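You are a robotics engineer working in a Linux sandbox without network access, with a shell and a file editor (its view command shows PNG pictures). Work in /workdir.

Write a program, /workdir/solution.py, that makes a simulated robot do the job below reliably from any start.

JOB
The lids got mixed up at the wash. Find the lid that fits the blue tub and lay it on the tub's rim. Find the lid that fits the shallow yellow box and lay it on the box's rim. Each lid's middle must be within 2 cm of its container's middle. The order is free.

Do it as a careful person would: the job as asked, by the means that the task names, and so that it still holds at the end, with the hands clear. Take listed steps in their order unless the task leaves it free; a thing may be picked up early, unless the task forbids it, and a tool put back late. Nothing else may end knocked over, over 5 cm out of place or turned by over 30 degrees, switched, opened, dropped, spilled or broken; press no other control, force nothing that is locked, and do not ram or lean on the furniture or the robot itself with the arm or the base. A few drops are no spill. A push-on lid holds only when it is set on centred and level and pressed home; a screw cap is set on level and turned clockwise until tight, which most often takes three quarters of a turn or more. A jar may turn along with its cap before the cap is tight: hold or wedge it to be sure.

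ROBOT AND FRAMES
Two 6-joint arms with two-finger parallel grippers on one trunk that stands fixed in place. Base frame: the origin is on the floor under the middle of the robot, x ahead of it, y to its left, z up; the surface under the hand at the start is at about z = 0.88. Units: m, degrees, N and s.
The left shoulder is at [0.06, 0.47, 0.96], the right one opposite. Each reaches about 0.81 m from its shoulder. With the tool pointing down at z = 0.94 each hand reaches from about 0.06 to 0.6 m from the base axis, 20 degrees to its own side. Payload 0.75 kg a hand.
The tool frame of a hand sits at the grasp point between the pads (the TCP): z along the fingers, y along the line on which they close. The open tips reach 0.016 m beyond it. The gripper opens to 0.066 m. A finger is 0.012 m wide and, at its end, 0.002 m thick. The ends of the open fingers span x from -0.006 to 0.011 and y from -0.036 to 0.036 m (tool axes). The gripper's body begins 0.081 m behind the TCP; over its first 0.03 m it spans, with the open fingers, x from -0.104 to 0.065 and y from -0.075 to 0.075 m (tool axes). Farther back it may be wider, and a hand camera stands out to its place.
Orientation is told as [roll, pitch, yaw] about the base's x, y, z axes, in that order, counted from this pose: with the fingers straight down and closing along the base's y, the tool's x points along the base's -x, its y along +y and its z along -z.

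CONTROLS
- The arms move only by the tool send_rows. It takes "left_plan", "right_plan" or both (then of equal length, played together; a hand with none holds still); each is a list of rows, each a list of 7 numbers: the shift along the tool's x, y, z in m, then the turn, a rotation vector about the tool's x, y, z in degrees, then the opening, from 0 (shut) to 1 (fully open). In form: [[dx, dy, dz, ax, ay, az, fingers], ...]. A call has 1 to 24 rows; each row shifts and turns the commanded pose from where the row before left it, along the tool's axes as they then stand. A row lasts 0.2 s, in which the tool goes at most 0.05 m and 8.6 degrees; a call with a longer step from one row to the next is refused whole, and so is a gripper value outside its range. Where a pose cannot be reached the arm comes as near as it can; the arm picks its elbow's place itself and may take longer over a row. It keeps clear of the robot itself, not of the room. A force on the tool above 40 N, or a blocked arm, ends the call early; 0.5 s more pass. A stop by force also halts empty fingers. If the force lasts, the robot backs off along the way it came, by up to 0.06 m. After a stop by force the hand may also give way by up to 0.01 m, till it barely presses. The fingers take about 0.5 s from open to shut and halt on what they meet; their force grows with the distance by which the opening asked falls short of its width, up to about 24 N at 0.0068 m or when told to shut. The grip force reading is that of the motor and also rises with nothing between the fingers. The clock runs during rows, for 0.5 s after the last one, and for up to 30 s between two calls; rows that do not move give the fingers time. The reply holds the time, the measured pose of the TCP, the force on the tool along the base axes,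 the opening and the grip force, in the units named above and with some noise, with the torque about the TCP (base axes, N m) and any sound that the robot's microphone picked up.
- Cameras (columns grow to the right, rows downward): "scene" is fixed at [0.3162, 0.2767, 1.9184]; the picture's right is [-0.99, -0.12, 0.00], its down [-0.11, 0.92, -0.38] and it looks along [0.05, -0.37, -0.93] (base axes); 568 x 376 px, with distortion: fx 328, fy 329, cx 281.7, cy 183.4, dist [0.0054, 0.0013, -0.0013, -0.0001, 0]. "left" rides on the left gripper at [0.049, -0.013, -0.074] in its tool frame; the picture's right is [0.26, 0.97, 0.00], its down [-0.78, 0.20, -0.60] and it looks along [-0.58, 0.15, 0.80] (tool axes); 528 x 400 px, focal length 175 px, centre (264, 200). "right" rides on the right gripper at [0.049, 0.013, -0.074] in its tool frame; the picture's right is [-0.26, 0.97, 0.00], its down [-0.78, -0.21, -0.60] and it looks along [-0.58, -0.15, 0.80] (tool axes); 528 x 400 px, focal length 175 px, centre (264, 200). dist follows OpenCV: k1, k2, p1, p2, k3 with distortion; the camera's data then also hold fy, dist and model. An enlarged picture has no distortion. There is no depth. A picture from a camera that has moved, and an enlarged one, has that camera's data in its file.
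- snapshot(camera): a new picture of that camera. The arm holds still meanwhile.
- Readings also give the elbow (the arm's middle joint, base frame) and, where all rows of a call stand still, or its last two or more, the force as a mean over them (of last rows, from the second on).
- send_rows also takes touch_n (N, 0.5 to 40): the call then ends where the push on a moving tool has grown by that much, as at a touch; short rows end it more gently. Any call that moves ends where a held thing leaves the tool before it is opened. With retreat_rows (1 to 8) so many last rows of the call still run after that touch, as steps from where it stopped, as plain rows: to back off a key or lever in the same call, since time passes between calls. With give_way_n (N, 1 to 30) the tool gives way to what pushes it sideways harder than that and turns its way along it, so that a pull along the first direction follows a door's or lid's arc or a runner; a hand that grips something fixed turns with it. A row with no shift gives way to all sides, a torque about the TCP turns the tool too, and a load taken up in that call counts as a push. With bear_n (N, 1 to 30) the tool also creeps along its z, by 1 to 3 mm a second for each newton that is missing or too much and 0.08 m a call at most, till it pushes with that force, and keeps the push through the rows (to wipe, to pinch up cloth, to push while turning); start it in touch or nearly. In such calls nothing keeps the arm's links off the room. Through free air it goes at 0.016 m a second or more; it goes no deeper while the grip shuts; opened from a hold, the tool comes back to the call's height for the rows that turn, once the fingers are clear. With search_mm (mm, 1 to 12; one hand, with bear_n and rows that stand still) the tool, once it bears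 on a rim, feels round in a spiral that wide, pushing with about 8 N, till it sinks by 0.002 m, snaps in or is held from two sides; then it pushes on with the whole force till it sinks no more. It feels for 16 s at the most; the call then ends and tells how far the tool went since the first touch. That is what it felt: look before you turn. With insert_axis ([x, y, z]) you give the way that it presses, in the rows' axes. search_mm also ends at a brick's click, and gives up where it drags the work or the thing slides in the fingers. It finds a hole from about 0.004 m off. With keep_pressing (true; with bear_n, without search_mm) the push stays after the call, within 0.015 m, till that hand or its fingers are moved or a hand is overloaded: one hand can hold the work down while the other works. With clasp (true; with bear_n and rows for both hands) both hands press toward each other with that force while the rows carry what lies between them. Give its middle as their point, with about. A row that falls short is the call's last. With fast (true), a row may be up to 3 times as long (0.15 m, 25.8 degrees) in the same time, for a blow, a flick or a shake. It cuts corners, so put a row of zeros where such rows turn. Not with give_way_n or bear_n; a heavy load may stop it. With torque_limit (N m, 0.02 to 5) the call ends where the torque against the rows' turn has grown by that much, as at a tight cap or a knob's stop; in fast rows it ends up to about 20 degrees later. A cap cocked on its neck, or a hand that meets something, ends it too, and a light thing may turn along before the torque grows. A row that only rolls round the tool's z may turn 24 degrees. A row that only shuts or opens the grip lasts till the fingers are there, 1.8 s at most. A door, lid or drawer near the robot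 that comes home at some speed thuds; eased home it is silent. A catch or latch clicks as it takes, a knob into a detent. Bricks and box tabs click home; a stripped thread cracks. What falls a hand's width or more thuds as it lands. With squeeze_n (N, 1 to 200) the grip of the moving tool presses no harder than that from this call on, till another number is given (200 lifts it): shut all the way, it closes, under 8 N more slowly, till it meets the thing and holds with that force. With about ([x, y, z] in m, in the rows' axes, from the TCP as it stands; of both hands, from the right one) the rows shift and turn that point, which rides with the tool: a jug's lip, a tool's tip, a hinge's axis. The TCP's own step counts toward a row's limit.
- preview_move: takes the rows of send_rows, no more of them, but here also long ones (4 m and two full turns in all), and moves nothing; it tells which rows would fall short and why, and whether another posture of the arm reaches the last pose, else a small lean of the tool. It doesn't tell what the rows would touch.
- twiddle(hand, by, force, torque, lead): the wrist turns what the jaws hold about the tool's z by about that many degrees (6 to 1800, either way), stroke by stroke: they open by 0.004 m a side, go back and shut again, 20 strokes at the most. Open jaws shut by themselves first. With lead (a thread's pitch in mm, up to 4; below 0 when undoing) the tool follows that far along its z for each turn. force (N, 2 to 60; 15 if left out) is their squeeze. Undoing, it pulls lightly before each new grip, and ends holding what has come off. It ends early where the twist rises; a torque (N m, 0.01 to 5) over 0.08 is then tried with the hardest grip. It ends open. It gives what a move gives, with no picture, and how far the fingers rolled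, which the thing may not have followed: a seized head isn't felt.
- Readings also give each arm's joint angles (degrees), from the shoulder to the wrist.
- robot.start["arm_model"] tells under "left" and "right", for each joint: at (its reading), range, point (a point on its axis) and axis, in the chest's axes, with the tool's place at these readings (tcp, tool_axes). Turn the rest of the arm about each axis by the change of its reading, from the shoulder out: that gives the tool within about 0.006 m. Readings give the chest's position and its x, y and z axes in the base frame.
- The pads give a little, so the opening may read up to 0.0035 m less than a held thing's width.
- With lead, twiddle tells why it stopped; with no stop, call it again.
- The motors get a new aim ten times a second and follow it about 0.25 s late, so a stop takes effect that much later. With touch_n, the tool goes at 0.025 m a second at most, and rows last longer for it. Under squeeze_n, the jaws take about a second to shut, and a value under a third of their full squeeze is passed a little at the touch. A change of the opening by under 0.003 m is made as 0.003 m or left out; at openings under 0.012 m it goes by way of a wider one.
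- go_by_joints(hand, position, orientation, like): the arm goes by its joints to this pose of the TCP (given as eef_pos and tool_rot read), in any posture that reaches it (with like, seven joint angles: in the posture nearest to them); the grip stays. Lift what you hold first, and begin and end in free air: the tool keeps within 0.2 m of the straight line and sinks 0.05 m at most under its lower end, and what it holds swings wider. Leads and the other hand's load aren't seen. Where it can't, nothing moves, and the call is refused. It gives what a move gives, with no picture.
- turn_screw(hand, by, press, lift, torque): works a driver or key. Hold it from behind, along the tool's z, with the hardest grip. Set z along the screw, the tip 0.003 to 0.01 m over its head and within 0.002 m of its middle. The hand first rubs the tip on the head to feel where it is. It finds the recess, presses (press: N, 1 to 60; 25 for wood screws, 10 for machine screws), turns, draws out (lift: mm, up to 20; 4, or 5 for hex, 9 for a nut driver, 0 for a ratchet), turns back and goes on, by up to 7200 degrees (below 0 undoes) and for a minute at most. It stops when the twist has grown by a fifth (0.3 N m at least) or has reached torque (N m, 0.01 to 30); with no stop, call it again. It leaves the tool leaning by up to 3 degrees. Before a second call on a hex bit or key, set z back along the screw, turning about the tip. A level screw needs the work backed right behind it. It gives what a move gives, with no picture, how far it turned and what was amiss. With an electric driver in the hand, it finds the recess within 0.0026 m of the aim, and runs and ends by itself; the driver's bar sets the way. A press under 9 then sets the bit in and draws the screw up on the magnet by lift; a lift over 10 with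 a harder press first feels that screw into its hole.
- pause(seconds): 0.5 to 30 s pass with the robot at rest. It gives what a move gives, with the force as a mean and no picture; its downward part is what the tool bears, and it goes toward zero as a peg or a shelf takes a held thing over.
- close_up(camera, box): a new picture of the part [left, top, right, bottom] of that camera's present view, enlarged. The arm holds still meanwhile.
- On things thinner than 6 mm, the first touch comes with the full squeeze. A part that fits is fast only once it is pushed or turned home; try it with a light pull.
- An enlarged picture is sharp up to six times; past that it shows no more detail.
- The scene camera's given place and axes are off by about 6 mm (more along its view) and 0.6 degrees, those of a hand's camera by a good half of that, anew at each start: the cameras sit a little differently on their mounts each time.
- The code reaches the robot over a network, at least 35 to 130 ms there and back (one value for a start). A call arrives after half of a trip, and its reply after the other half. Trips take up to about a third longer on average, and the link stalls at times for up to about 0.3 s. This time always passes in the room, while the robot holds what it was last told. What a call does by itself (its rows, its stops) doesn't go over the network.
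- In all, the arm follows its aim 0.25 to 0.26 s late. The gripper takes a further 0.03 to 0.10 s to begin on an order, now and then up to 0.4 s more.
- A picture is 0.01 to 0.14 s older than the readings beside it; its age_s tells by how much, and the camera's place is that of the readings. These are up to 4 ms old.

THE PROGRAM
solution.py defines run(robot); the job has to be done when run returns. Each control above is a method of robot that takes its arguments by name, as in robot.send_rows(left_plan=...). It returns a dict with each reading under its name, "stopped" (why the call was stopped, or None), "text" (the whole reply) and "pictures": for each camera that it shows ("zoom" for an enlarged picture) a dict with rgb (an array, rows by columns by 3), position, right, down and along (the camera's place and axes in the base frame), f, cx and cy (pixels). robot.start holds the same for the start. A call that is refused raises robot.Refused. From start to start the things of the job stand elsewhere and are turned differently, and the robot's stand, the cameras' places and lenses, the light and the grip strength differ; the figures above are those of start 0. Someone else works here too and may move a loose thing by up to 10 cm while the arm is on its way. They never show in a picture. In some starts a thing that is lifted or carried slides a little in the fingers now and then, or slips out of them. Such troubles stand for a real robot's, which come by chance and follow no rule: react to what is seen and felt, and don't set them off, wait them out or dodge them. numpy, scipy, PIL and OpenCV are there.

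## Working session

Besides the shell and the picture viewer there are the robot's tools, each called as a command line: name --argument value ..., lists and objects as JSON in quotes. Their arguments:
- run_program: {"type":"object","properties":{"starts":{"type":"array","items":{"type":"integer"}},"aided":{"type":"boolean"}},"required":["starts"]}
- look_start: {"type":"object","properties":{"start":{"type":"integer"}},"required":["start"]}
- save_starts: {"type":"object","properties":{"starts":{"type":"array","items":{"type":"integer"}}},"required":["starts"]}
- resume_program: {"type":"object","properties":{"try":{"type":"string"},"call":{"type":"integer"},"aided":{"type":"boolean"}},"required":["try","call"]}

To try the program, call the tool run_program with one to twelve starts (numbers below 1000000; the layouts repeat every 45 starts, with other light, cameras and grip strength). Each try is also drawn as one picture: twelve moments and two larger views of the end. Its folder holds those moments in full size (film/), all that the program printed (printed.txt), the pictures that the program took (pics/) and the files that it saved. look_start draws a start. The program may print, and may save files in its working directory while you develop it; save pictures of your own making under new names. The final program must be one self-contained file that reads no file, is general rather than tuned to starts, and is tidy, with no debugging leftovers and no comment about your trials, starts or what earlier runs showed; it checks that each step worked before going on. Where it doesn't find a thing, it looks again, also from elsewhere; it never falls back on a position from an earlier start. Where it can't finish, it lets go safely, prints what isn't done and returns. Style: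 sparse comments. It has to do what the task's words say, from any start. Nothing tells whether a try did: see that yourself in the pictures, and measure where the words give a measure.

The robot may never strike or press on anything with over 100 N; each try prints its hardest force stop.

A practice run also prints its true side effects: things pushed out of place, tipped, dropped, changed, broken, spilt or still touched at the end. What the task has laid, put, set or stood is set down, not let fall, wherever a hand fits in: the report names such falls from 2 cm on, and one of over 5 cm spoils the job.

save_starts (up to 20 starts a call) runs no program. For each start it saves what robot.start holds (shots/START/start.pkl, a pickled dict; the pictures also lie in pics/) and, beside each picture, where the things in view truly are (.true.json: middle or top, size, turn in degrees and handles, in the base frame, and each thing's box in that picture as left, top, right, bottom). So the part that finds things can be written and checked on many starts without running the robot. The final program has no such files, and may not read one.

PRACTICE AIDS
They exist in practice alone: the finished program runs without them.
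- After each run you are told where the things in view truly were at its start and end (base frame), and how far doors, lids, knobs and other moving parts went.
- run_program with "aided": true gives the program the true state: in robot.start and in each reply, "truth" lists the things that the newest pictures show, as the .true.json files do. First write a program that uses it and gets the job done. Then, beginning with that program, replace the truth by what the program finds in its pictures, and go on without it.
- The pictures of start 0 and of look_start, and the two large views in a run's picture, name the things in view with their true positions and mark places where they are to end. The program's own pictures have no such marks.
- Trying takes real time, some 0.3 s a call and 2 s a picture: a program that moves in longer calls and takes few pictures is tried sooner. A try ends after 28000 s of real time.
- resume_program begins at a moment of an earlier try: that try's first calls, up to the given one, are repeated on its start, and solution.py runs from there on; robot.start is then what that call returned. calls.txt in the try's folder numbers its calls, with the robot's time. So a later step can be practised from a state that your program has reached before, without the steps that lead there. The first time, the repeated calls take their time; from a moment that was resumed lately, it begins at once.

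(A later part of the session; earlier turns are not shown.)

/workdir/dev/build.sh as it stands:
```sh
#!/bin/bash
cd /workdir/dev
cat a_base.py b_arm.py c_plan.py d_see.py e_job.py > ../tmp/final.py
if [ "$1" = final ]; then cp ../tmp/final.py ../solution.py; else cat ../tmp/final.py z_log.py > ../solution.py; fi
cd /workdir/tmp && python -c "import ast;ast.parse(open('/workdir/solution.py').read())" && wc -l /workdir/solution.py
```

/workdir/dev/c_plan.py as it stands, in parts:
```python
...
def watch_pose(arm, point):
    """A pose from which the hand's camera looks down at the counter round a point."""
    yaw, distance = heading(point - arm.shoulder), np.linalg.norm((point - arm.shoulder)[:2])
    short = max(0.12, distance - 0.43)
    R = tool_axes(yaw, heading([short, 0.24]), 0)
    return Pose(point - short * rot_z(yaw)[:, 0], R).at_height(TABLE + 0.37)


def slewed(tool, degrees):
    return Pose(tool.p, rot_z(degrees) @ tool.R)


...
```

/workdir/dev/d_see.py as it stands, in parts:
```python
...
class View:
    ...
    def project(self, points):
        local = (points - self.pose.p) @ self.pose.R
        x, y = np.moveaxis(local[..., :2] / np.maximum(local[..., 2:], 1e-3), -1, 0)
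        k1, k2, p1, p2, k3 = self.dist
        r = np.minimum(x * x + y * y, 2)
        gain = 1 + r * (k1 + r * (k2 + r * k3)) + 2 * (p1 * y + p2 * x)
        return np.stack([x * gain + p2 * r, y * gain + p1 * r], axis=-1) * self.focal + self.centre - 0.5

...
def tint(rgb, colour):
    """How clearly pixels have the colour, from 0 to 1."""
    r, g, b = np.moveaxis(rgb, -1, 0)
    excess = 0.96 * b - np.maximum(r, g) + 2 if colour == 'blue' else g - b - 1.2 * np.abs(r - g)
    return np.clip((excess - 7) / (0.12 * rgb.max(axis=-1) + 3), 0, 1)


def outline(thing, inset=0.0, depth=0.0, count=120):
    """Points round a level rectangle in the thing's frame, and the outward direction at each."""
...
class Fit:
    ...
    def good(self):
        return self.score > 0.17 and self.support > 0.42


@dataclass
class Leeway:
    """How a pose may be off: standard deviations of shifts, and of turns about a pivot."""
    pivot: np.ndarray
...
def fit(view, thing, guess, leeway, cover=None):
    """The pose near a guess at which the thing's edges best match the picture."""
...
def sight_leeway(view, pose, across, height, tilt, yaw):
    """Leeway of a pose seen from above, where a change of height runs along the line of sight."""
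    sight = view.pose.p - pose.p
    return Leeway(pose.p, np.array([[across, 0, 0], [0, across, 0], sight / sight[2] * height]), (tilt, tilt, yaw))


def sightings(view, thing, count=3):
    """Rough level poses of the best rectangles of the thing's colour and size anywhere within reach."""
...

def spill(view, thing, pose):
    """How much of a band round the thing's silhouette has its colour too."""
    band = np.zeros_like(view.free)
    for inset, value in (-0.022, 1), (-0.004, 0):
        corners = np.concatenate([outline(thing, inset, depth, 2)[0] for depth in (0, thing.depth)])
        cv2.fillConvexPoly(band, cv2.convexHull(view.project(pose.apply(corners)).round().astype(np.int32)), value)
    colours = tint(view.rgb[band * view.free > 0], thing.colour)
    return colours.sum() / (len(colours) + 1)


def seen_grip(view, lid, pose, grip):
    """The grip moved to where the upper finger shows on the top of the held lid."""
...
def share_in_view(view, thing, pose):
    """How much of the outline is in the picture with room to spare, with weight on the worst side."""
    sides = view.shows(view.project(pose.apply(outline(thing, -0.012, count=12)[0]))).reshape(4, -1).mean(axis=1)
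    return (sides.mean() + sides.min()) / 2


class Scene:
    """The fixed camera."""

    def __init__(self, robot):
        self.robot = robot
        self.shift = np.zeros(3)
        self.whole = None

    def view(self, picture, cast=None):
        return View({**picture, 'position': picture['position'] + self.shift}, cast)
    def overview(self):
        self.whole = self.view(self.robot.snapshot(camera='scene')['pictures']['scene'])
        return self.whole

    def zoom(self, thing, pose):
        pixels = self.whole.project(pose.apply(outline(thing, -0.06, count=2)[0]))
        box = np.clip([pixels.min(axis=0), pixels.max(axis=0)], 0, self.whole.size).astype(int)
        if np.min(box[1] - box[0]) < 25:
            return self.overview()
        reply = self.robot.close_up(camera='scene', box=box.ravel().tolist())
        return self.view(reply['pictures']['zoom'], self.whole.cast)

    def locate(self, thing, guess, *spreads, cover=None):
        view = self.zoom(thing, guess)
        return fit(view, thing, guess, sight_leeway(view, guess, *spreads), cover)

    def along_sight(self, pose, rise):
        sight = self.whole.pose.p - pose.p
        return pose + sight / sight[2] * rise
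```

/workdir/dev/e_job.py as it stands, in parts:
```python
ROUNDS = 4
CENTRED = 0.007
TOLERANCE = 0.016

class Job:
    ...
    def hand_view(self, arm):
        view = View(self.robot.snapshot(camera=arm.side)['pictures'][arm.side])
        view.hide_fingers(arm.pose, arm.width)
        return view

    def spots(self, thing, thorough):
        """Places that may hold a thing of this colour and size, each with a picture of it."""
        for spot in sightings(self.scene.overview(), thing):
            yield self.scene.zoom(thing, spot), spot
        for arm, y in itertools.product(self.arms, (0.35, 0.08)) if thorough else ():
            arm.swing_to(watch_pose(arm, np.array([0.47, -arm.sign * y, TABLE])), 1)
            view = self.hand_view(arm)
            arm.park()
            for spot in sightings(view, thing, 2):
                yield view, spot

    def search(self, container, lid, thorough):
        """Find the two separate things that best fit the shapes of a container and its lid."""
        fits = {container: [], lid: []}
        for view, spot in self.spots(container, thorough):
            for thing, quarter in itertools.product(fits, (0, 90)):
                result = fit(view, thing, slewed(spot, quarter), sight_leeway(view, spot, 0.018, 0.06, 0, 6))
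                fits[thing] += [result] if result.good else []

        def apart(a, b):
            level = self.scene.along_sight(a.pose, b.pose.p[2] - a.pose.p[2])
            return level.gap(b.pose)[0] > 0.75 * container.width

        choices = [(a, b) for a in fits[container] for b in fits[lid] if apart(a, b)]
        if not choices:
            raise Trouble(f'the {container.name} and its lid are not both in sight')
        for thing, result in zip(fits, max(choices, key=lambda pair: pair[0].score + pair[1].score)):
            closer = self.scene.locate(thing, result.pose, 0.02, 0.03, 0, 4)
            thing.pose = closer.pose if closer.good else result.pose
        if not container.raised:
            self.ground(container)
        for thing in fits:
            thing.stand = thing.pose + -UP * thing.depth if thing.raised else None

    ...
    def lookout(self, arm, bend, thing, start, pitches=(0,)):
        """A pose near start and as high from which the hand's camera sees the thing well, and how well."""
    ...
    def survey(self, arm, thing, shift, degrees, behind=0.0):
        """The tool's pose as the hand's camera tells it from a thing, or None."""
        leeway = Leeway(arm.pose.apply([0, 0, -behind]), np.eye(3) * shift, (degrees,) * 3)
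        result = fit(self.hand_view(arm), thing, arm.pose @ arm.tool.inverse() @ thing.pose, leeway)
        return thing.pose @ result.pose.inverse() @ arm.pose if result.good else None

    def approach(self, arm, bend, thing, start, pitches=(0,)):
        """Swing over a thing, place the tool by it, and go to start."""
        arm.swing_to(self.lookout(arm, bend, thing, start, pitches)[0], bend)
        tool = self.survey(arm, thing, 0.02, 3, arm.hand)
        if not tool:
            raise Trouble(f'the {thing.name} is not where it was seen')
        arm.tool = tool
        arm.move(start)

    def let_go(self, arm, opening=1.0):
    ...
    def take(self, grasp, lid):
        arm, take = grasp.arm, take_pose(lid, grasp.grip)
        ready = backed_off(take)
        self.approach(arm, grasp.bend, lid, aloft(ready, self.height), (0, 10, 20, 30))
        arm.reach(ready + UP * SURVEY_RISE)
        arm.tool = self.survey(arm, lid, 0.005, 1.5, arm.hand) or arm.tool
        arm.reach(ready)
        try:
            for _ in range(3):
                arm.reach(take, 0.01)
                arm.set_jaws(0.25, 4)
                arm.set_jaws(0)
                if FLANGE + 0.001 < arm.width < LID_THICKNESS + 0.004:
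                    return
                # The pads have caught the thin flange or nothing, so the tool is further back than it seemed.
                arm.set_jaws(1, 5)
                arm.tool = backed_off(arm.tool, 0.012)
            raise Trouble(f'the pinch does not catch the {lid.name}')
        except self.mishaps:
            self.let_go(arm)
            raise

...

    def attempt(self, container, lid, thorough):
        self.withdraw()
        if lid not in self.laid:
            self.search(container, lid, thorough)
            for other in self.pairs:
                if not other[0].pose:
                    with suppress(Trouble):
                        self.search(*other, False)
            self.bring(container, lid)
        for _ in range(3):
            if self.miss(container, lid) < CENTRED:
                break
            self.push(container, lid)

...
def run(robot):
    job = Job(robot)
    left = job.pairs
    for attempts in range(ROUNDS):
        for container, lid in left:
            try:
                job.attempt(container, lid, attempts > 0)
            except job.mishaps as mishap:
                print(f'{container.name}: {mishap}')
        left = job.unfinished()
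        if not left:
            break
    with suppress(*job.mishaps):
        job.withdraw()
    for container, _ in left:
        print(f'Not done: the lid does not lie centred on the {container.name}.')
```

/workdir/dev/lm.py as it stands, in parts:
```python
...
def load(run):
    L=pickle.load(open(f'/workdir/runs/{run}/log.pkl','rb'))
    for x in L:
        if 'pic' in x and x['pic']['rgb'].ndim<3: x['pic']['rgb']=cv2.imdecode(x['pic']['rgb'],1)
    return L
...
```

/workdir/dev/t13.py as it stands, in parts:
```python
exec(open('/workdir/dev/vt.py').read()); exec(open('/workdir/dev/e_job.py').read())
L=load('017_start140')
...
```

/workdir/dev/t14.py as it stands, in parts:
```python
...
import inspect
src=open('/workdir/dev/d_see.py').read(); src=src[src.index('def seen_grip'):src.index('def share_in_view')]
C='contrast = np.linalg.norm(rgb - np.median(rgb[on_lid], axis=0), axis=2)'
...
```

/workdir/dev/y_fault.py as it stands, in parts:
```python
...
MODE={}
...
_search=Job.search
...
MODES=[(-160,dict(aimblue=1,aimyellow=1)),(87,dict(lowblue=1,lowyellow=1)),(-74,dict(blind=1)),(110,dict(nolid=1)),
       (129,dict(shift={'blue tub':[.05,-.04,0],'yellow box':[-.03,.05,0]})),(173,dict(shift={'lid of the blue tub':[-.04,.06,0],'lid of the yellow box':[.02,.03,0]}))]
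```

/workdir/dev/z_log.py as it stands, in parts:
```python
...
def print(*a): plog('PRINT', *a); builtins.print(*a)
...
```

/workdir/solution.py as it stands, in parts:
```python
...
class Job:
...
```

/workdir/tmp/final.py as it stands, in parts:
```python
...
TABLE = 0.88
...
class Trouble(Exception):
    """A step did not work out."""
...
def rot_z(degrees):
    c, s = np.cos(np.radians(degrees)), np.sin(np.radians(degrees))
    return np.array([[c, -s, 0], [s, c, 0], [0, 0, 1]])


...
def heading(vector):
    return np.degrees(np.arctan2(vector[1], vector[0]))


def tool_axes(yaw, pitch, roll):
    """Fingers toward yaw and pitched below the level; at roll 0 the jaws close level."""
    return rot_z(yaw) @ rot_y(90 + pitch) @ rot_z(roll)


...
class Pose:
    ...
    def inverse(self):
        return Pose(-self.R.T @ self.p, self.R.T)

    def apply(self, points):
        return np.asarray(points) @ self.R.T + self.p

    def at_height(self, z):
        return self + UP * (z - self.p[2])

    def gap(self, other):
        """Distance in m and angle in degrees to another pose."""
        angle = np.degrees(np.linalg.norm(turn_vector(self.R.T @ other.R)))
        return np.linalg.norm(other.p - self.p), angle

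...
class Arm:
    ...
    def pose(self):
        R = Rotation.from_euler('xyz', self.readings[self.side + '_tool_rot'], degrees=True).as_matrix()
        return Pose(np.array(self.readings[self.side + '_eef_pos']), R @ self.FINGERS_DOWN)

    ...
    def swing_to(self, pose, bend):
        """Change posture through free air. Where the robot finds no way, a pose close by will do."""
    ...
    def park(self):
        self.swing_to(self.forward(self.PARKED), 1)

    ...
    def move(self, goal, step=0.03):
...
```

```bash
cd /workdir/dev; cat z_log.py y_fault.py; cat t19.py t18.py t16.py lg.sh; ls /workdir /workdir/runs 2>/dev/null | head -60
```

```text
# ---- development logging (not part of the final program) ----
import pickle, builtins, traceback, sys
_f = open('log.txt', 'w')
def plog(*a): builtins.print(*a, file=_f, flush=True)
np.set_printoptions(precision=1, suppress=True, linewidth=160)
LOG = []; TRUTH = {}; STATE = {}
TN = {'blue tub': 'blue tub', 'lid of the blue tub': 'blue tub lid', 'yellow box': 'yellow food box', 'lid of the yellow box': 'yellow food box lid'}
def _stack(n=2):
    return '/'.join(f.name for f in traceback.extract_stack()[:-n] if f.name in dir(Job) and not f.name.startswith('_'))
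def _tp(n):
    x = TRUTH.get(TN[n])
    return x and Pose(np.array([*x['centre'][:2], x['centre'][2] + x['size'][2] / 2]), rot_z(x['yaw'] + (90 if 'yellow' in n else 0)))
def _rel(col):
    c, l = [_tp(n) for n in TN if col in n]
    if not c or not l: return ''
    d = c.inverse() @ l; x = TRUTH[[v for v in TN.values() if col in v][1]]
    return 'rel %s y%.0f t%s c %s' % ((d.p * 1000).round(), (d.yaw + 90) % 180 - 90, x.get('tilt'), (c.p * 1000).round())
class Spy:
    def __init__(s, robot): s._r = robot; s.start = robot.start; s.Refused = robot.Refused; s._see(robot.start)
    def _see(s, rep):
        for x in rep.get('truth') or []:
            o = TRUTH.get(x['name'])
            if o is not None and 'pen' not in x['name'] and 'tub lid' not in x['name'] and 'box lid' not in x['name'] and np.linalg.norm(np.subtract(o['centre'], x['centre'])) > 0.006: plog('CHANGED', x['name'], o['centre'], x['centre'], STATE.get('t'))
            TRUTH[x['name']] = x
        STATE.update({k: v for k, v in rep.items() if k == 't' or k.startswith(('left_', 'right_'))})
    def __getattr__(s, n):
        def call(**k):
            try: rep = getattr(s._r, n)(**k)
            except s._r.Refused as e:
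                plog('REFUSED', n, _stack(), str(e)[:300]); raise
            s._see(rep)
            if rep.get('stopped') or any('out of reach' in key for key in rep): plog('NOTE', _stack(), rep.get('stopped'), [(a, str(b)[:80]) for a, b in rep.items() if 'reach' in a], STATE.get('t'))
            for key, v in rep.items():
                if 'sound' in key or 'hear' in key: plog('SOUND', _stack(), v)
            if n in ('snapshot', 'close_up'):
                pic = dict(list(rep['pictures'].values())[0]); pic['rgb'] = cv2.imencode('.png', pic['rgb'])[1]
                LOG.append(dict(tag=_stack(), pic=pic, truth=dict(TRUTH), rd=dict(STATE), fits=[]))
            return rep
        return call
_fit = fit
def fit(view, thing, guess, leeway, cover=None):
    r = _fit(view, thing, guess, leeway, cover); T = _tp(thing.name)
    LOG[-1]['fits'].append(dict(name=thing.name, guess=(guess.p, guess.R), pose=(r.pose.p, r.pose.R), score=r.score, support=r.support, leeway=(leeway.pivot, leeway.shifts, leeway.degrees), cam=view.pose.p, cast=view.cast, believed=thing.pose and (thing.pose.p, thing.pose.R)))
    if 'search' not in _stack(1): plog('  #%d %s %s s%.2f u%.2f%s  moved %s %.1f' % (len(LOG) - 1, _stack(1).replace('attempt/','').replace('bring/','').replace('centre/',''), thing.name[:3] + thing.colour[0], r.score, r.support, '' if r.good else ' BAD', (r.pose.p - guess.p) * 1000, guess.gap(r.pose)[1]),
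         '' if T is None else 'err %s' % ((r.pose.p - T.p) * 1000).round(), _rel(thing.colour) if 'check_hold' in _stack(1) or 'miss' in _stack(1) or 'check_lid' in _stack(1) else '')
    return r
_sg = seen_grip
def seen_grip(view, lid, pose, grip):
    g = _sg(view, lid, pose, grip); plog('     grip', 'NONE' if g is grip else ((g.p - grip.p) @ grip.R * 1000)[[2, 0]]); return g
_jaws = Arm.set_jaws
def set_jaws(self, opening, rows=1):
    _jaws(self, opening, rows)
    if opening == 0: plog('  shut', _stack(), self.side, 'w', self.width, 'E', self.error.p * 1000, '%.1f' % np.degrees(np.linalg.norm(turn_vector(self.error.R))), 't', STATE['t'])
Arm.set_jaws = set_jaws
_run = run
def print(*a): plog('PRINT', *a); builtins.print(*a)
def run(robot):
    try: _run(Spy(robot))
    except BaseException:
        plog(traceback.format_exc()); raise
    finally:
        plog('END', STATE.get('t'), _rel('blue'), '|', _rel('yellow'))
        pickle.dump(LOG, open('log.pkl', 'wb'))

# ---- fault injection ----
import hashlib
_key=round(float(0))
MODE={}
def _once(k):
    if MODE.get(k,0)>0: MODE[k]-=1; plog('FAULT',k); return True
_aim=Job.aim
def aim(self,grasp,container,lid):
    _aim(self,grasp,container,lid)
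    if _once('aim'+lid.colour): raise Trouble('injected at aim')
Job.aim=aim
_lower=Job.lower
def lower(self,grasp,lid,pose):
    _lower(self,grasp,lid,pose)
    if _once('low'+lid.colour): raise Trouble('injected after lowering')
Job.lower=lower
_sight=sightings
def sightings(view,thing,count=3):
    return [] if MODE.get('blind') and count==3 else _sight(view,thing,count)
_search=Job.search
def search(self,container,lid,thorough):
    _search(self,container,lid,thorough)
    for t in (container,lid):
        if 'bring' not in _stack(1) and self.pairs[0][0].pose and _stack(1).count('search')==1 and t.name in MODE.get('shift',{}) and (t.colour=='blue' or self.laid):
            t.pose=t.pose+np.array(MODE['shift'].pop(t.name)); plog('FAULT shift',t.name)
Job.search=search
_cl=Job.check_lid
def check_lid(self,container,lid):
    return False if MODE.get('nolid') and 'miss' in _stack(1) else _cl(self,container,lid)
Job.check_lid=check_lid
_run3=run
def run(robot):
    y=[x for x in robot.start['truth'] if x['name']=='blue tub'][0]['yaw']
    MODE.update(min(MODES,key=lambda m:abs(m[0]-y))[1]); plog('MODE',MODE)
    _run3(robot)
MODES=[(-160,dict(aimblue=1,aimyellow=1)),(87,dict(lowblue=1,lowyellow=1)),(-74,dict(blind=1)),(110,dict(nolid=1)),
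       (129,dict(shift={'blue tub':[.05,-.04,0],'yellow box':[-.03,.05,0]})),(173,dict(shift={'lid of the blue tub':[-.04,.06,0],'lid of the yellow box':[.02,.03,0]}))]
exec(open('/workdir/dev/vt.py').read())
import collections
TN = {'blue tub': 'blue tub', 'lid of the blue tub': 'blue tub lid', 'yellow box': 'yellow food box', 'lid of the yellow box': 'yellow food box lid'}
S=collections.defaultdict(list)
for r in sorted(os.path.basename(p) for a in sys.argv[1:] for p in glob.glob('/workdir/runs/'+a)):
  for i,x in enumerate(load(r)):
    if x['tag'].endswith('spots') and x['fits']:
        v=View({**x['pic'],'position':x['fits'][0]['cam']},x['fits'][0]['cast'])
        for f in x['fits']:
            if f['score']<0.17 or f['support']<0.42: continue
            col='blue' if 'blue' in f['name'] else 'yellow'; th=things(col)[f['name'].startswith('lid')]
            P=Pose(*f['pose']); T=true_pose(x['truth'][TN[f['name']]]); d=P.p-T.p
            near=min(np.linalg.norm((P.p-true_pose(x['truth'][n]).p)[:2]) for n in NAMES[col])<0.09
            kind='true' if np.linalg.norm(d[:2])<0.028 and abs(d[2])<0.045 and abs(dyaw(P,T))<6 else 'offset' if np.linalg.norm(d[:2])<0.09 else 'swap' if near else 'far'
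            sp=spill(v,th,P); S[f['name'],kind].append((f['score'],sp,f['score']*(1-sp)**2,P.p[2]))
for k,v in sorted(S.items()):
    v=np.array(v); print('%-24s %-6s n%3d'%(*k,len(v)),*[n+str((np.percentile(v[:,j],[0,5,50,95,100])*100).round().astype(int)) for j,n in enumerate(('s','sp','merit','z'))])
exec(open('/workdir/dev/vt.py').read())
class R: start=pickle.load(open('/workdir/shots/0/start.pkl','rb'))
arms=[Arm(R,s,dict(R.start)) for s in ('left','right')]
V={}
for a in arms: V[a.side]=View(R.start['pictures'][a.side]); V[a.side].hide_fingers(a.pose,a.width)
rng=np.random.default_rng(0); tub,bl=things('blue'); box,yl=things('yellow'); C=[]
for _ in range(40):
    dy=rng.choice([0,.05,.1,.15]); dx=rng.choice([0,0,.05])
    C.append([(tub,(rng.uniform(.345,.5),.17+dy-rng.uniform(.145,.26),.936),rng.uniform(0,180)),(bl,(.42+dx,.17+dy,1.013),0),(box,(.56+dx,-.27+dy,1.022),90),(yl,(.48+dx,-.5+dy,1.013),0)])
def wp(arm,point,H,far,lead,mins):
    yaw,distance=heading(point-arm.shoulder),np.linalg.norm((point-arm.shoulder)[:2])
    short=max(mins,distance-far)
    return Pose(point-short*rot_z(yaw)[:,0],tool_axes(yaw,heading([short,H-0.13])+lead,0)).at_height(TABLE+H)
for H,far,lead,mins in [(.37,.43,0,.12),(.37,.43,8,.12),(.42,.40,0,.12),(.42,.40,5,.12),(.42,.36,5,.2),(.45,.36,3,.2),(.42,.3,3,.25)]:
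  for pts in ([(.47,.35),(.47,.08)],[(.45,.35),(.42,.05),(.56,.2)],[(.44,.4),(.44,.2),(.44,0)]):
    W=[(a,wp(a,np.array([x,-a.sign*y,TABLE]),H,far,lead,mins)) for a in arms for x,y in pts]
    S=np.array([[max(share_in_view(V[a.side],t,a.pose@P.inverse()@Pose(np.array(p),rot_z(y))) for a,P in W) for t,p,y in c] for c in C])
    print(H,far,lead,mins,len(pts),'slack %d'%min(a.slack(a.solve(P,1)) for a,P in W),(S.min(0)*100).round(),(S.mean(0)*100).round())
exec(open('/workdir/dev/vt.py').read())
TN = {'blue tub': 'blue tub', 'lid of the blue tub': 'blue tub lid', 'yellow box': 'yellow food box', 'lid of the yellow box': 'yellow food box lid'}
ims=[];ls=[]
for r in sys.argv[2:]:
  for i,x in enumerate(load(r)):
    if 'search' in x['tag'] and x['tag'].endswith(sys.argv[1]) and x['fits']:
        rows=[]; im=x['pic']['rgb'].copy()
        for f in x['fits']:
            if f['score']<0.17 or f['support']<0.42: continue
            th=things('blue' if 'blue' in f['name'] else 'yellow')[f['name'].startswith('lid')]
            v=View({**x['pic'],'position':f['cam']},f['cast']); P=Pose(*f['pose']); T=true_pose(x['truth'][TN[f['name']]])
            sp=spill(v,th,P); rows.append((f['score']*max(0,1-2*sp),'%s%s s%.2f sp%.2f d%s y%d'%(f['name'][:3],th.colour[0],f['score'],sp,((P.p-T.p)*100).round().astype(int),dyaw(P,T)),v,th,P))
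        rows.sort(key=lambda r:-r[0])
        print(r[-3:],i,' | '.join('%.2f %s'%r[:2] for r in rows[:3]))
        for k,row in enumerate(rows[:1]): draw(im,row[2],row[3],row[4],(255,0,0))
        if rows: ims.append(im); ls.append(r[-3:]+' %d'%i)
montage(ims[:12],ls,3,0.8)
#!/bin/bash
# compact log view: lg.sh run [grep-pattern]
sed 's/ c \[[^]]*\]//g; s/  */ /g; s/\. / /g; s/\.\]/]/g; s/moved/m/; s/check_hold/ch/; s/\[ /[/g' /workdir/runs/$1/log.txt | grep -E "${2:-.}" | cut -c1-150
/workdir:
dev
pics
runs
shots
solution.py
start0
tmp

/workdir/runs:
002_start1
003_start0
004_start0
005_start0
006_start1
006_start4
007_start1
008_start1
009_start10
009_start11
009_start12
009_start14
009_start19
009_start2
009_start3
009_start4
010_start0
010_start13
010_start15
010_start16
010_start17
010_start18
010_start48
010_start5
010_start6
010_start7
010_start8
010_start9
011_start0
012_start0
012_start10
013_start0
013_start10
013_start17
013_start4
016_start103
016_start46
016_start47
016_start56
016_start93
016_start95
017_start135
017_start136
017_start137
017_start138
017_start139
017_start140
017_start141
017_start142
017_start143
```

```bash
cd /workdir/dev; cat vt.py; cat > t20.py <<'E'
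exec(open('/workdir/dev/vt.py').read())
import collections
S=collections.defaultdict(list)
for r in sorted(os.path.basename(p) for a in sys.argv[1:] for p in glob.glob('/workdir/runs/'+a)):
  try: L=load(r)
  except Exception as e: continue
  for i,x in enumerate(L):
    for f in x['fits']:
        if not x['tag'].endswith('spots'): S[x['tag'].replace('attempt/',''),f['name']].append((f['score'],f['support']))
for k,v in sorted(S.items()):
    v=np.array(v); print('%-50s %-22s n%3d'%(*k,len(v)),*[n+str((np.percentile(v[:,j],[0,5,50])*100).round().astype(int)) for j,n in enumerate(('s','u'))])
E
python t20.py '017*' '021*'
```

```text
for f in ('a_base','b_arm','c_plan','d_see','data'): exec(open(f'/workdir/dev/{f}.py').read())
np.set_printoptions(precision=1,suppress=True,linewidth=170)
def things(colour):
    c=Thing('blue tub','blue',.14,.1,.056,True) if colour=='blue' else Thing('yellow box','yellow',.22,.15,.031,True)
    return c,lid_for(c)
def draw(im,view,thing,pose,col=(0,255,0),cover=None,k=1):
    P,_=visible_edges(thing,pose,view,cover)
    for u in view.project(pose.apply(P)): cv2.circle(im,tuple((((u+0.5)*k-0.5)*16).astype(int)),12,col,-1,cv2.LINE_AA,4)
    return im
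def dyaw(a,b): return (a.yaw-b.yaw+90)%180-90
_cache={}
def L_(r):
    return load(r)
def tool(rd,side):
    return Pose(np.array(rd[side+'_eef_pos']),Rotation.from_euler('xyz',rd[side+'_tool_rot'],degrees=True).as_matrix()@Arm.FINGERS_DOWN)
def get(L,tag,k=0):
    X=[x for x in L if x['tag']==tag]; return X[k] if len(X)>max(k,-k-1) else None
def flat(g):
    return Pose(np.array([*g.p[:2],-0.004]),tool_axes(heading(g.R[:,2]),0,np.copysign(90,g.R[2,1])))
scene_leeway=sight_leeway
bring/aim/check_hold                               lid of the blue tub    n 19 s[65 68 71] u[75 76 82]
bring/aim/check_hold                               lid of the yellow box  n 20 s[54 55 67] u[77 78 81]
bring/aim/seen_in_place                            blue tub               n 19 s[43 45 54] u[52 55 68]
bring/aim/seen_in_place                            yellow box             n 20 s[58 58 67] u[65 66 74]
bring/aim/survey/hand_view                         blue tub               n 16 s[48 49 54] u[62 62 66]
bring/lower/check_hold                             lid of the blue tub    n 57 s[54 59 68] u[67 70 79]
bring/lower/check_hold                             lid of the yellow box  n 60 s[49 55 68] u[68 72 80]
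bring/seen_in_place                                blue tub               n 19 s[33 36 50] u[47 49 68]
bring/seen_in_place                                yellow box             n 20 s[54 58 75] u[65 66 81]
bring/take/approach/survey/hand_view               lid of the blue tub    n 23 s[58 60 65] u[66 69 73]
bring/take/approach/survey/hand_view               lid of the yellow box  n 20 s[44 47 57] u[58 61 64]
bring/take/survey/hand_view                        lid of the blue tub    n 23 s[51 51 59] u[57 60 69]
bring/take/survey/hand_view                        lid of the yellow box  n 20 s[37 46 60] u[57 60 69]
miss                                               blue tub               n 76 s[ 0  0 52] u[ 0  0 68]
miss                                               yellow box             n 82 s[35 46 71] u[46 52 82]
miss/check_lid                                     lid of the blue tub    n 38 s[61 66 72] u[71 73 80]
miss/check_lid                                     lid of the yellow box  n 41 s[59 67 77] u[70 74 85]
push/approach/survey/hand_view                     lid of the blue tub    n 19 s[59 62 70] u[71 72 78]
push/approach/survey/hand_view                     lid of the yellow box  n 21 s[54 55 66] u[68 69 78]
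push/check_lid                                     lid of the blue tub    n 22 s[29 30 51] u[57 57 68]
push/check_lid                                     lid of the yellow box  n 32 s[35 38 47] u[58 59 71]
search                                             blue tub               n 23 s[45 46 53] u[56 58 69]
search                                             lid of the blue tub    n 23 s[63 69 75] u[75 77 82]
search                                             lid of the yellow box  n 41 s[62 65 79] u[73 74 85]
search                                             yellow box             n 41 s[59 61 65] u[65 68 73]
search/spots/hand_view                             blue tub               n 48 s[23 28 41] u[31 34 53]
search/spots/hand_view                             lid of the blue tub    n 48 s[18 33 47] u[25 40 60]
search/spots/hand_view                             lid of the yellow box  n  8 s[21 23 41] u[40 41 58]
search/spots/hand_view                             yellow box             n  8 s[29 29 43] u[35 38 54]
unfinished/miss                                    blue tub               n 40 s[ 0  0 48] u[ 0  0 66]
unfinished/miss                                    yellow box             n 46 s[34 39 65] u[44 48 88]
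unfinished/miss/check_lid                          lid of the blue tub    n 20 s[66 66 73] u[72 73 81]
unfinished/miss/check_lid                          lid of the yellow box  n 23 s[59 68 80] u[70 74 87]
```

```bash
cd /workdir/dev; python - <<'E'
import re
p='e_job.py'; s=open(p).read()
a=s.index('    def spots(self'); b=s.index('        if not container.raised:')
s=s[:a]+'''    def looks(self, thing):
        """Further and further looks for a colour and size: how far each is trusted, and its (picture, place) pairs."""
        yield 1.0, ((self.scene.zoom(thing, spot), spot) for spot in sightings(self.scene.overview(), thing))
        for y, arm in itertools.product((0.2, 0.4, 0), self.arms):
            arm.swing_to(watch_pose(arm, np.array([0.44, -arm.sign * y, TABLE])), 1)
            view = self.hand_view(arm)
            arm.park()
            yield 0.8, ((view, spot) for spot in sightings(view, thing))

    def search(self, container, lid):
        """Find the two separate things that best fit the shapes of a container and its lid."""
        def apart(a, b):
            level = self.scene.along_sight(a.pose, b.pose.p[2] - a.pose.p[2])
            return level.gap(b.pose)[0] > 0.75 * container.width

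        fits, best = {container: [], lid: []}, None
        for trust, places in self.looks(container):
            for view, spot in places:
                for thing, quarter in itertools.product(fits, (0, 90)):
                    result = fit(view, thing, slewed(spot, quarter), sight_leeway(view, spot, 0.018, 0.06, 0, 6))
                    if result.good and result.pose.p[2] > TABLE - 0.035:
                        fits[thing].append(replace(result, score=trust * merit(view, thing, result)))
            choices = [pair for pair in itertools.product(*fits.values()) if apart(*pair)]
            best = max(choices, key=lambda pair: pair[0].score + pair[1].score, default=None)
            if best and min(result.score for result in best) > CONVINCING:
                break
        if not best:
            raise Trouble(f'the {container.name} and its lid are not both in sight')
        for thing, result in zip(fits, best):
            closer = self.scene.locate(thing, result.pose, 0.02, 0.03, 0, 4)
            thing.pose = closer.pose if closer.sure else result.pose
'''+s[b:]
s=s.replace('''ROUNDS = 4
''','''ROUNDS = 4
CONVINCING = 0.24
''')
s=s.replace("return thing.pose @ result.pose.inverse() @ arm.pose if result.good else None","return thing.pose @ result.pose.inverse() @ arm.pose if result.sure else None")
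s=s.replace('''    def approach(self, arm, bend, thing, start, pitches=(0,)):
        """Swing over a thing, place the tool by it, and go to start."""
        arm.swing_to(self.lookout(arm, bend, thing, start, pitches)[0], bend)
        tool = self.survey(arm, thing, 0.02, 3, arm.hand)
        if not tool:
            raise Trouble(f'the {thing.name} is not where it was seen')
        arm.tool = tool
        arm.move(start)
''','''    def place_tool(self, arm, thing, shift, degrees):
        tool = self.survey(arm, thing, shift, degrees, arm.hand)
        if not tool:
            raise Trouble(f'the {thing.name} is not where it was seen')
        arm.tool = tool

    def approach(self, arm, bend, thing, start, pitches=(0,)):
        """Swing over a thing, place the tool by it, and go to start."""
        arm.swing_to(self.lookout(arm, bend, thing, start, pitches)[0], bend)
        self.place_tool(arm, thing, 0.02, 3)
        arm.move(start)
''')
s=s.replace("        arm.tool = self.survey(arm, lid, 0.005, 1.5, arm.hand) or arm.tool\n","        self.place_tool(arm, lid, 0.005, 1.5)\n")
s=s.replace("def attempt(self, container, lid, thorough):","def attempt(self, container, lid):").replace("self.search(container, lid, thorough)","self.search(container, lid)").replace("self.search(*other, False)","self.search(*other)")
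s=s.replace("    for attempts in range(ROUNDS):","    for _ in range(ROUNDS):").replace("job.attempt(container, lid, attempts > 0)","job.attempt(container, lid)")
open(p,'w').write(s)

p='d_see.py'; s=open(p).read()
s=s.replace('''        return self.score > 0.17 and self.support > 0.42
''','''        return self.score > 0.17 and self.support > 0.42

    @property
    def sure(self):
        return self.good and self.score > 0.3
''')
a=s.index('def spill('); b=s.index('def seen_grip(')
s=s[:a]+s[b:]
s=s.replace('''class Scene:
''','''def merit(view, thing, result):
    """A fit's score, less for a thing that is partly out of view or whose colour goes on beyond its outline."""
    band = np.zeros_like(view.free)
    for inset, value in (-0.022, 1), (-0.004, 0):
        corners = np.concatenate([outline(thing, inset, depth, 2)[0] for depth in (0, thing.depth)])
        pixels = view.project(result.pose.apply(corners)).round().astype(np.int32)
        cv2.fillConvexPoly(band, cv2.convexHull(pixels), value)
    colours = tint(view.rgb[band * view.free > 0], thing.colour)
    return result.score * (1 - colours.sum() / (len(colours) + 1)) ** 2 * share_in_view(view, thing, result.pose)


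class Scene:
''')
open(p,'w').write(s)

p='c_plan.py'; s=open(p).read()
s=s.replace('''    short = max(0.12, distance - 0.43)
    R = tool_axes(yaw, heading([short, 0.24]), 0)
    return Pose(point - short * rot_z(yaw)[:, 0], R).at_height(TABLE + 0.37)''','''    short = max(0.25, distance - 0.3)
    R = tool_axes(yaw, heading([short, 0.29]) + 3, 0)
    return Pose(point - short * rot_z(yaw)[:, 0], R).at_height(TABLE + 0.42)''')
open(p,'w').write(s)
E
sed -i "s/sp=spill(v,th,P); S\[f\['name'\],kind\].append((f\['score'\],sp,f\['score'\]\*(1-sp)\*\*2,P.p\[2\]))/S[f['name'],kind].append((f['score'],share_in_view(v,th,P),merit(v,th,Fit(0,P,f['score'],1)),P.p[2]))/" t19.py; python t19.py '017*' '021*'
```

```text
Traceback (most recent call last):
  File "/workdir/dev/t19.py", line 12, in <module>
    P=Pose(*f['pose']); T=true_pose(x['truth'][TN[f['name']]]); d=P.p-T.p
                                    ~~~~~~~~~~^^^^^^^^^^^^^^^
KeyError: 'blue tub lid'
```

```bash
cd /workdir/dev; python t19.py '016*' '017*' ; cat data.py lm.py | head -40; cat t14.py
```

```text
blue tub                 offset n 18 s[20 23 29 35 37] sp[100 100 100 100 100] merit[15 15 20 24 25] z[ 82  85  91  98 104]
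blue tub                 true   n 30 s[34 42 54 63 66] sp[100 100 100 100 100] merit[25 40 54 62 64] z[91 92 93 94 95]
lid of the blue tub      offset n 40 s[28 34 39 43 52] sp[100 100 100 100 100] merit[15 16 20 35 45] z[ 74  94 100 101 104]
lid of the blue tub      swap   n 57 s[19 26 36 50 52] sp[100 100 100 100 100] merit[ 8 14 25 43 45] z[ 68  70  86 100 110]
lid of the blue tub      true   n 22 s[41 54 74 78 81] sp[100 100 100 100 100] merit[41 50 58 71 73] z[ 98  99 100 101 101]
lid of the yellow box    far    n  7 s[24 25 31 41 41] sp[ 95  95 100 100 100] merit[ 6  6  9 10 10] z[ 85  85  86 101 101]
lid of the yellow box    offset n 87 s[27 28 36 41 45] sp[ 35  53 100 100 100] merit[ 3  5 10 17 18] z[ 84  87 100 102 104]
lid of the yellow box    swap   n 65 s[23 24 41 57 59] sp[ 33  95 100 100 100] merit[ 3  4  8 17 19] z[ 83  84  89 102 104]
lid of the yellow box    true   n 37 s[61 65 73 82 83] sp[100 100 100 100 100] merit[27 29 37 48 59] z[100 100 101 102 102]
yellow box               offset n 37 s[23 25 29 32 34] sp[ 35  79 100 100 100] merit[ 4  9 14 18 18] z[ 82  84 100 103 104]
yellow box               true   n 37 s[57 58 64 71 73] sp[100 100 100 100 100] merit[35 36 43 54 54] z[101 101 102 103 103]
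import pickle,glob,json,cv2,numpy as np,os,sys,time
sys.path.insert(0,'/workdir/dev')
from lm import load,montage
RUNS=sorted(os.path.basename(os.path.dirname(p)) for p in glob.glob('/workdir/runs/0[01][09]_*/log.pkl'))
NAMES={'blue':('blue tub','blue tub lid'),'yellow':('yellow food box','yellow food box lid')}
def true_pose(x):
    return Pose(np.array([*x['centre'][:2],x['centre'][2]+x['size'][2]/2]),rot_z(x['yaw']+(90 if 'yellow' in x['name'] else 0)))
import sys,pickle,cv2,numpy as np
# usage: lm.py out cols scale run:tag[#k] ...
def load(run):
    L=pickle.load(open(f'/workdir/runs/{run}/log.pkl','rb'))
    for x in L:
        if 'pic' in x and x['pic']['rgb'].ndim<3: x['pic']['rgb']=cv2.imdecode(x['pic']['rgb'],1)
    return L
def montage(ims,labels,nc,sc,out='/workdir/tmp/a.png'):
    H=max(i.shape[0] for i in ims); W=max(i.shape[1] for i in ims)
    M=np.zeros((H*((len(ims)+nc-1)//nc),W*nc,3),np.uint8)
    for j,(im,l) in enumerate(zip(ims,labels)):
        y,x=H*(j//nc),W*(j%nc); M[y:y+im.shape[0],x:x+im.shape[1]]=im
        cv2.putText(M,l,(x+3,y+int(14/sc)),0,0.45/sc,(255,0,0),max(1,int(1/sc)),cv2.LINE_AA)
    M=cv2.resize(M,None,fx=sc,fy=sc,interpolation=cv2.INTER_AREA); cv2.imwrite(out,M[...,::-1])
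if __name__=='__main__':
    ims,ls=[],[]; C={}
    for a in sys.argv[3:]:
        r,t=a.split(':'); k=0
        if '#' in t: t,k=t.split('#'); k=int(k)
        if r not in C: C[r]=load(r)
        x=[x for x in C[r] if x['tag']==t.replace('_',' ')][k]; ims.append(x['pic']['rgb']); ls.append(a)
    montage(ims,ls,int(sys.argv[1]),float(sys.argv[2]))
exec(open('/workdir/dev/vt.py').read())
import inspect
src=open('/workdir/dev/d_see.py').read(); src=src[src.index('def seen_grip'):src.index('def share_in_view')]
C='contrast = np.linalg.norm(rgb - np.median(rgb[on_lid], axis=0), axis=2)'
V={'old':src,
 'tint':src.replace(C,C+' * (1 - 0.8 * tint(rgb, lid.colour))'),
 'tint3':src.replace(C,C+' * (1 - 0.8 * tint(rgb, lid.colour))').replace('* 4 - 2','* 6 - 2'),
 'tint95':src.replace(C,C+' * (1 - 0.8 * tint(rgb, lid.colour))').replace('* 4 - 2','* 5 - 2').replace('99)','98)'),
 'chroma':src.replace(C,'hue = np.log(rgb + 20); hue -= 0.75 * hue.mean(axis=2, keepdims=True); contrast = np.linalg.norm(hue - np.median(hue[on_lid], axis=0), axis=2)')}
F={}
for k,s in V.items(): g=dict(globals()); exec(s,g); F[k]=g['seen_grip']
E={k:[] for k in F}
for r in sorted(os.path.basename(p) for a in sys.argv[1:] for p in glob.glob('/workdir/runs/'+a)):
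    L=load(r)
    for col in ('blue','yellow'):
        X=[(i,x) for i,x in enumerate(L) if x['tag'].endswith('check_hold') and x['fits'] and col in x['fits'][0]['name']]
        if len(X)!=4: continue
        lid=things(col)[1]; res={k:[] for k in F}; g=None
        for i,x in X:
            f=x['fits'][0]; v=View({**x['pic'],'position':f['cam']},f['cast']); G=Pose(*f['guess']); P=Pose(*f['pose']); tcp=f['leeway'][0]
            if g is None:
                side=min(('left','right'),key=lambda s:np.linalg.norm(np.array(x['rd'][s+'_eef_pos'])-tcp))
                h=round(heading(G.R.T@tool(x['rd'],side).R[:,2])/5)*5; g=Pose(G.inverse().apply(tcp),tool_axes(h,0,90))
            for k in F: res[k].append(((F[k](v,lid,P,g).p-g.p)@g.R*1000)[[2,0]])
        m=np.median(np.concatenate(list(res.values())),axis=0)
        for k in F:
            e=np.array(res[k])-m; E[k]+=list(e)
            for (i,x),d in zip(X,e):
                if abs(d[0])>3.5 or abs(d[1])>5: print(k,r,i,col,d)
for k in F: e=np.array(E[k]); print(k,len(e),e.mean(0),np.round(e.std(0),2).tolist(),abs(e).max(0))
```

```bash
cd /workdir/dev; python - <<'E'
import json,glob
for s in list(range(20)):
    f=glob.glob(f'/workdir/shots/{s}/pics/*scene.true.json')+glob.glob(f'/workdir/shots/{s}/*scene.true.json')
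    if not f: print(s,'none'); continue
    d=json.load(open(f[0])); d=d if isinstance(d,list) else d.get('things',d)
    print(s,[x['yaw'] for x in d if x['name']=='blue tub'],end='; ')
E
```

```text
0 [-160.0]; 1 [87.0]; 2 [75.0]; 3 [-74.0]; 4 [110.0]; 5 [90.0]; 6 [-152.0]; 7 [129.0]; 8 [80.0]; 9 [173.0]; 10 [-131.0]; 11 [-129.0]; 12 [-151.0]; 13 [-57.0]; 14 [-82.0]; 15 [-161.0]; 16 [-5.0]; 17 [-164.0]; 18 [117.0]; 19 [108.0]; 
```

```bash
cd /workdir/dev; python - <<'E'
s=open('y_fault.py').read()
s=s.replace("return [] if MODE.get('blind') and count==3 else","return [] if MODE.get('blind') and view.size[0]==568 else")
s=s.replace("def search(self,container,lid,thorough):\n    _search(self,container,lid,thorough)","def search(self,container,lid):\n    _search(self,container,lid)")
s=s.replace("_run3=run\n","""_sip=Job.seen_in_place
def seen_in_place(self,container,lid,pose):
    return False if MODE.get('noplace') else _sip(self,container,lid,pose)
Job.seen_in_place=seen_in_place
_ch=Job.check_hold
def check_hold(self,*a):
    return False if MODE.get('nohold') else _ch(self,*a)
Job.check_hold=check_hold
_run3=run
""")
s=s.replace("MODE.update(min(MODES,key=lambda m:abs(m[0]-y))[1])","MODE.update(dict(MODES).get(round(y),{}))")
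s=s.replace("MODES=[","MODES=[(-57,dict(noplace=1)),(-5,dict(nohold=1)),(117,dict(blind=1)),")
open('y_fault.py','w').write(s)
E
./build.sh; cat y_fault.py >> ../solution.py
```

```text
1192 /workdir/solution.py
```

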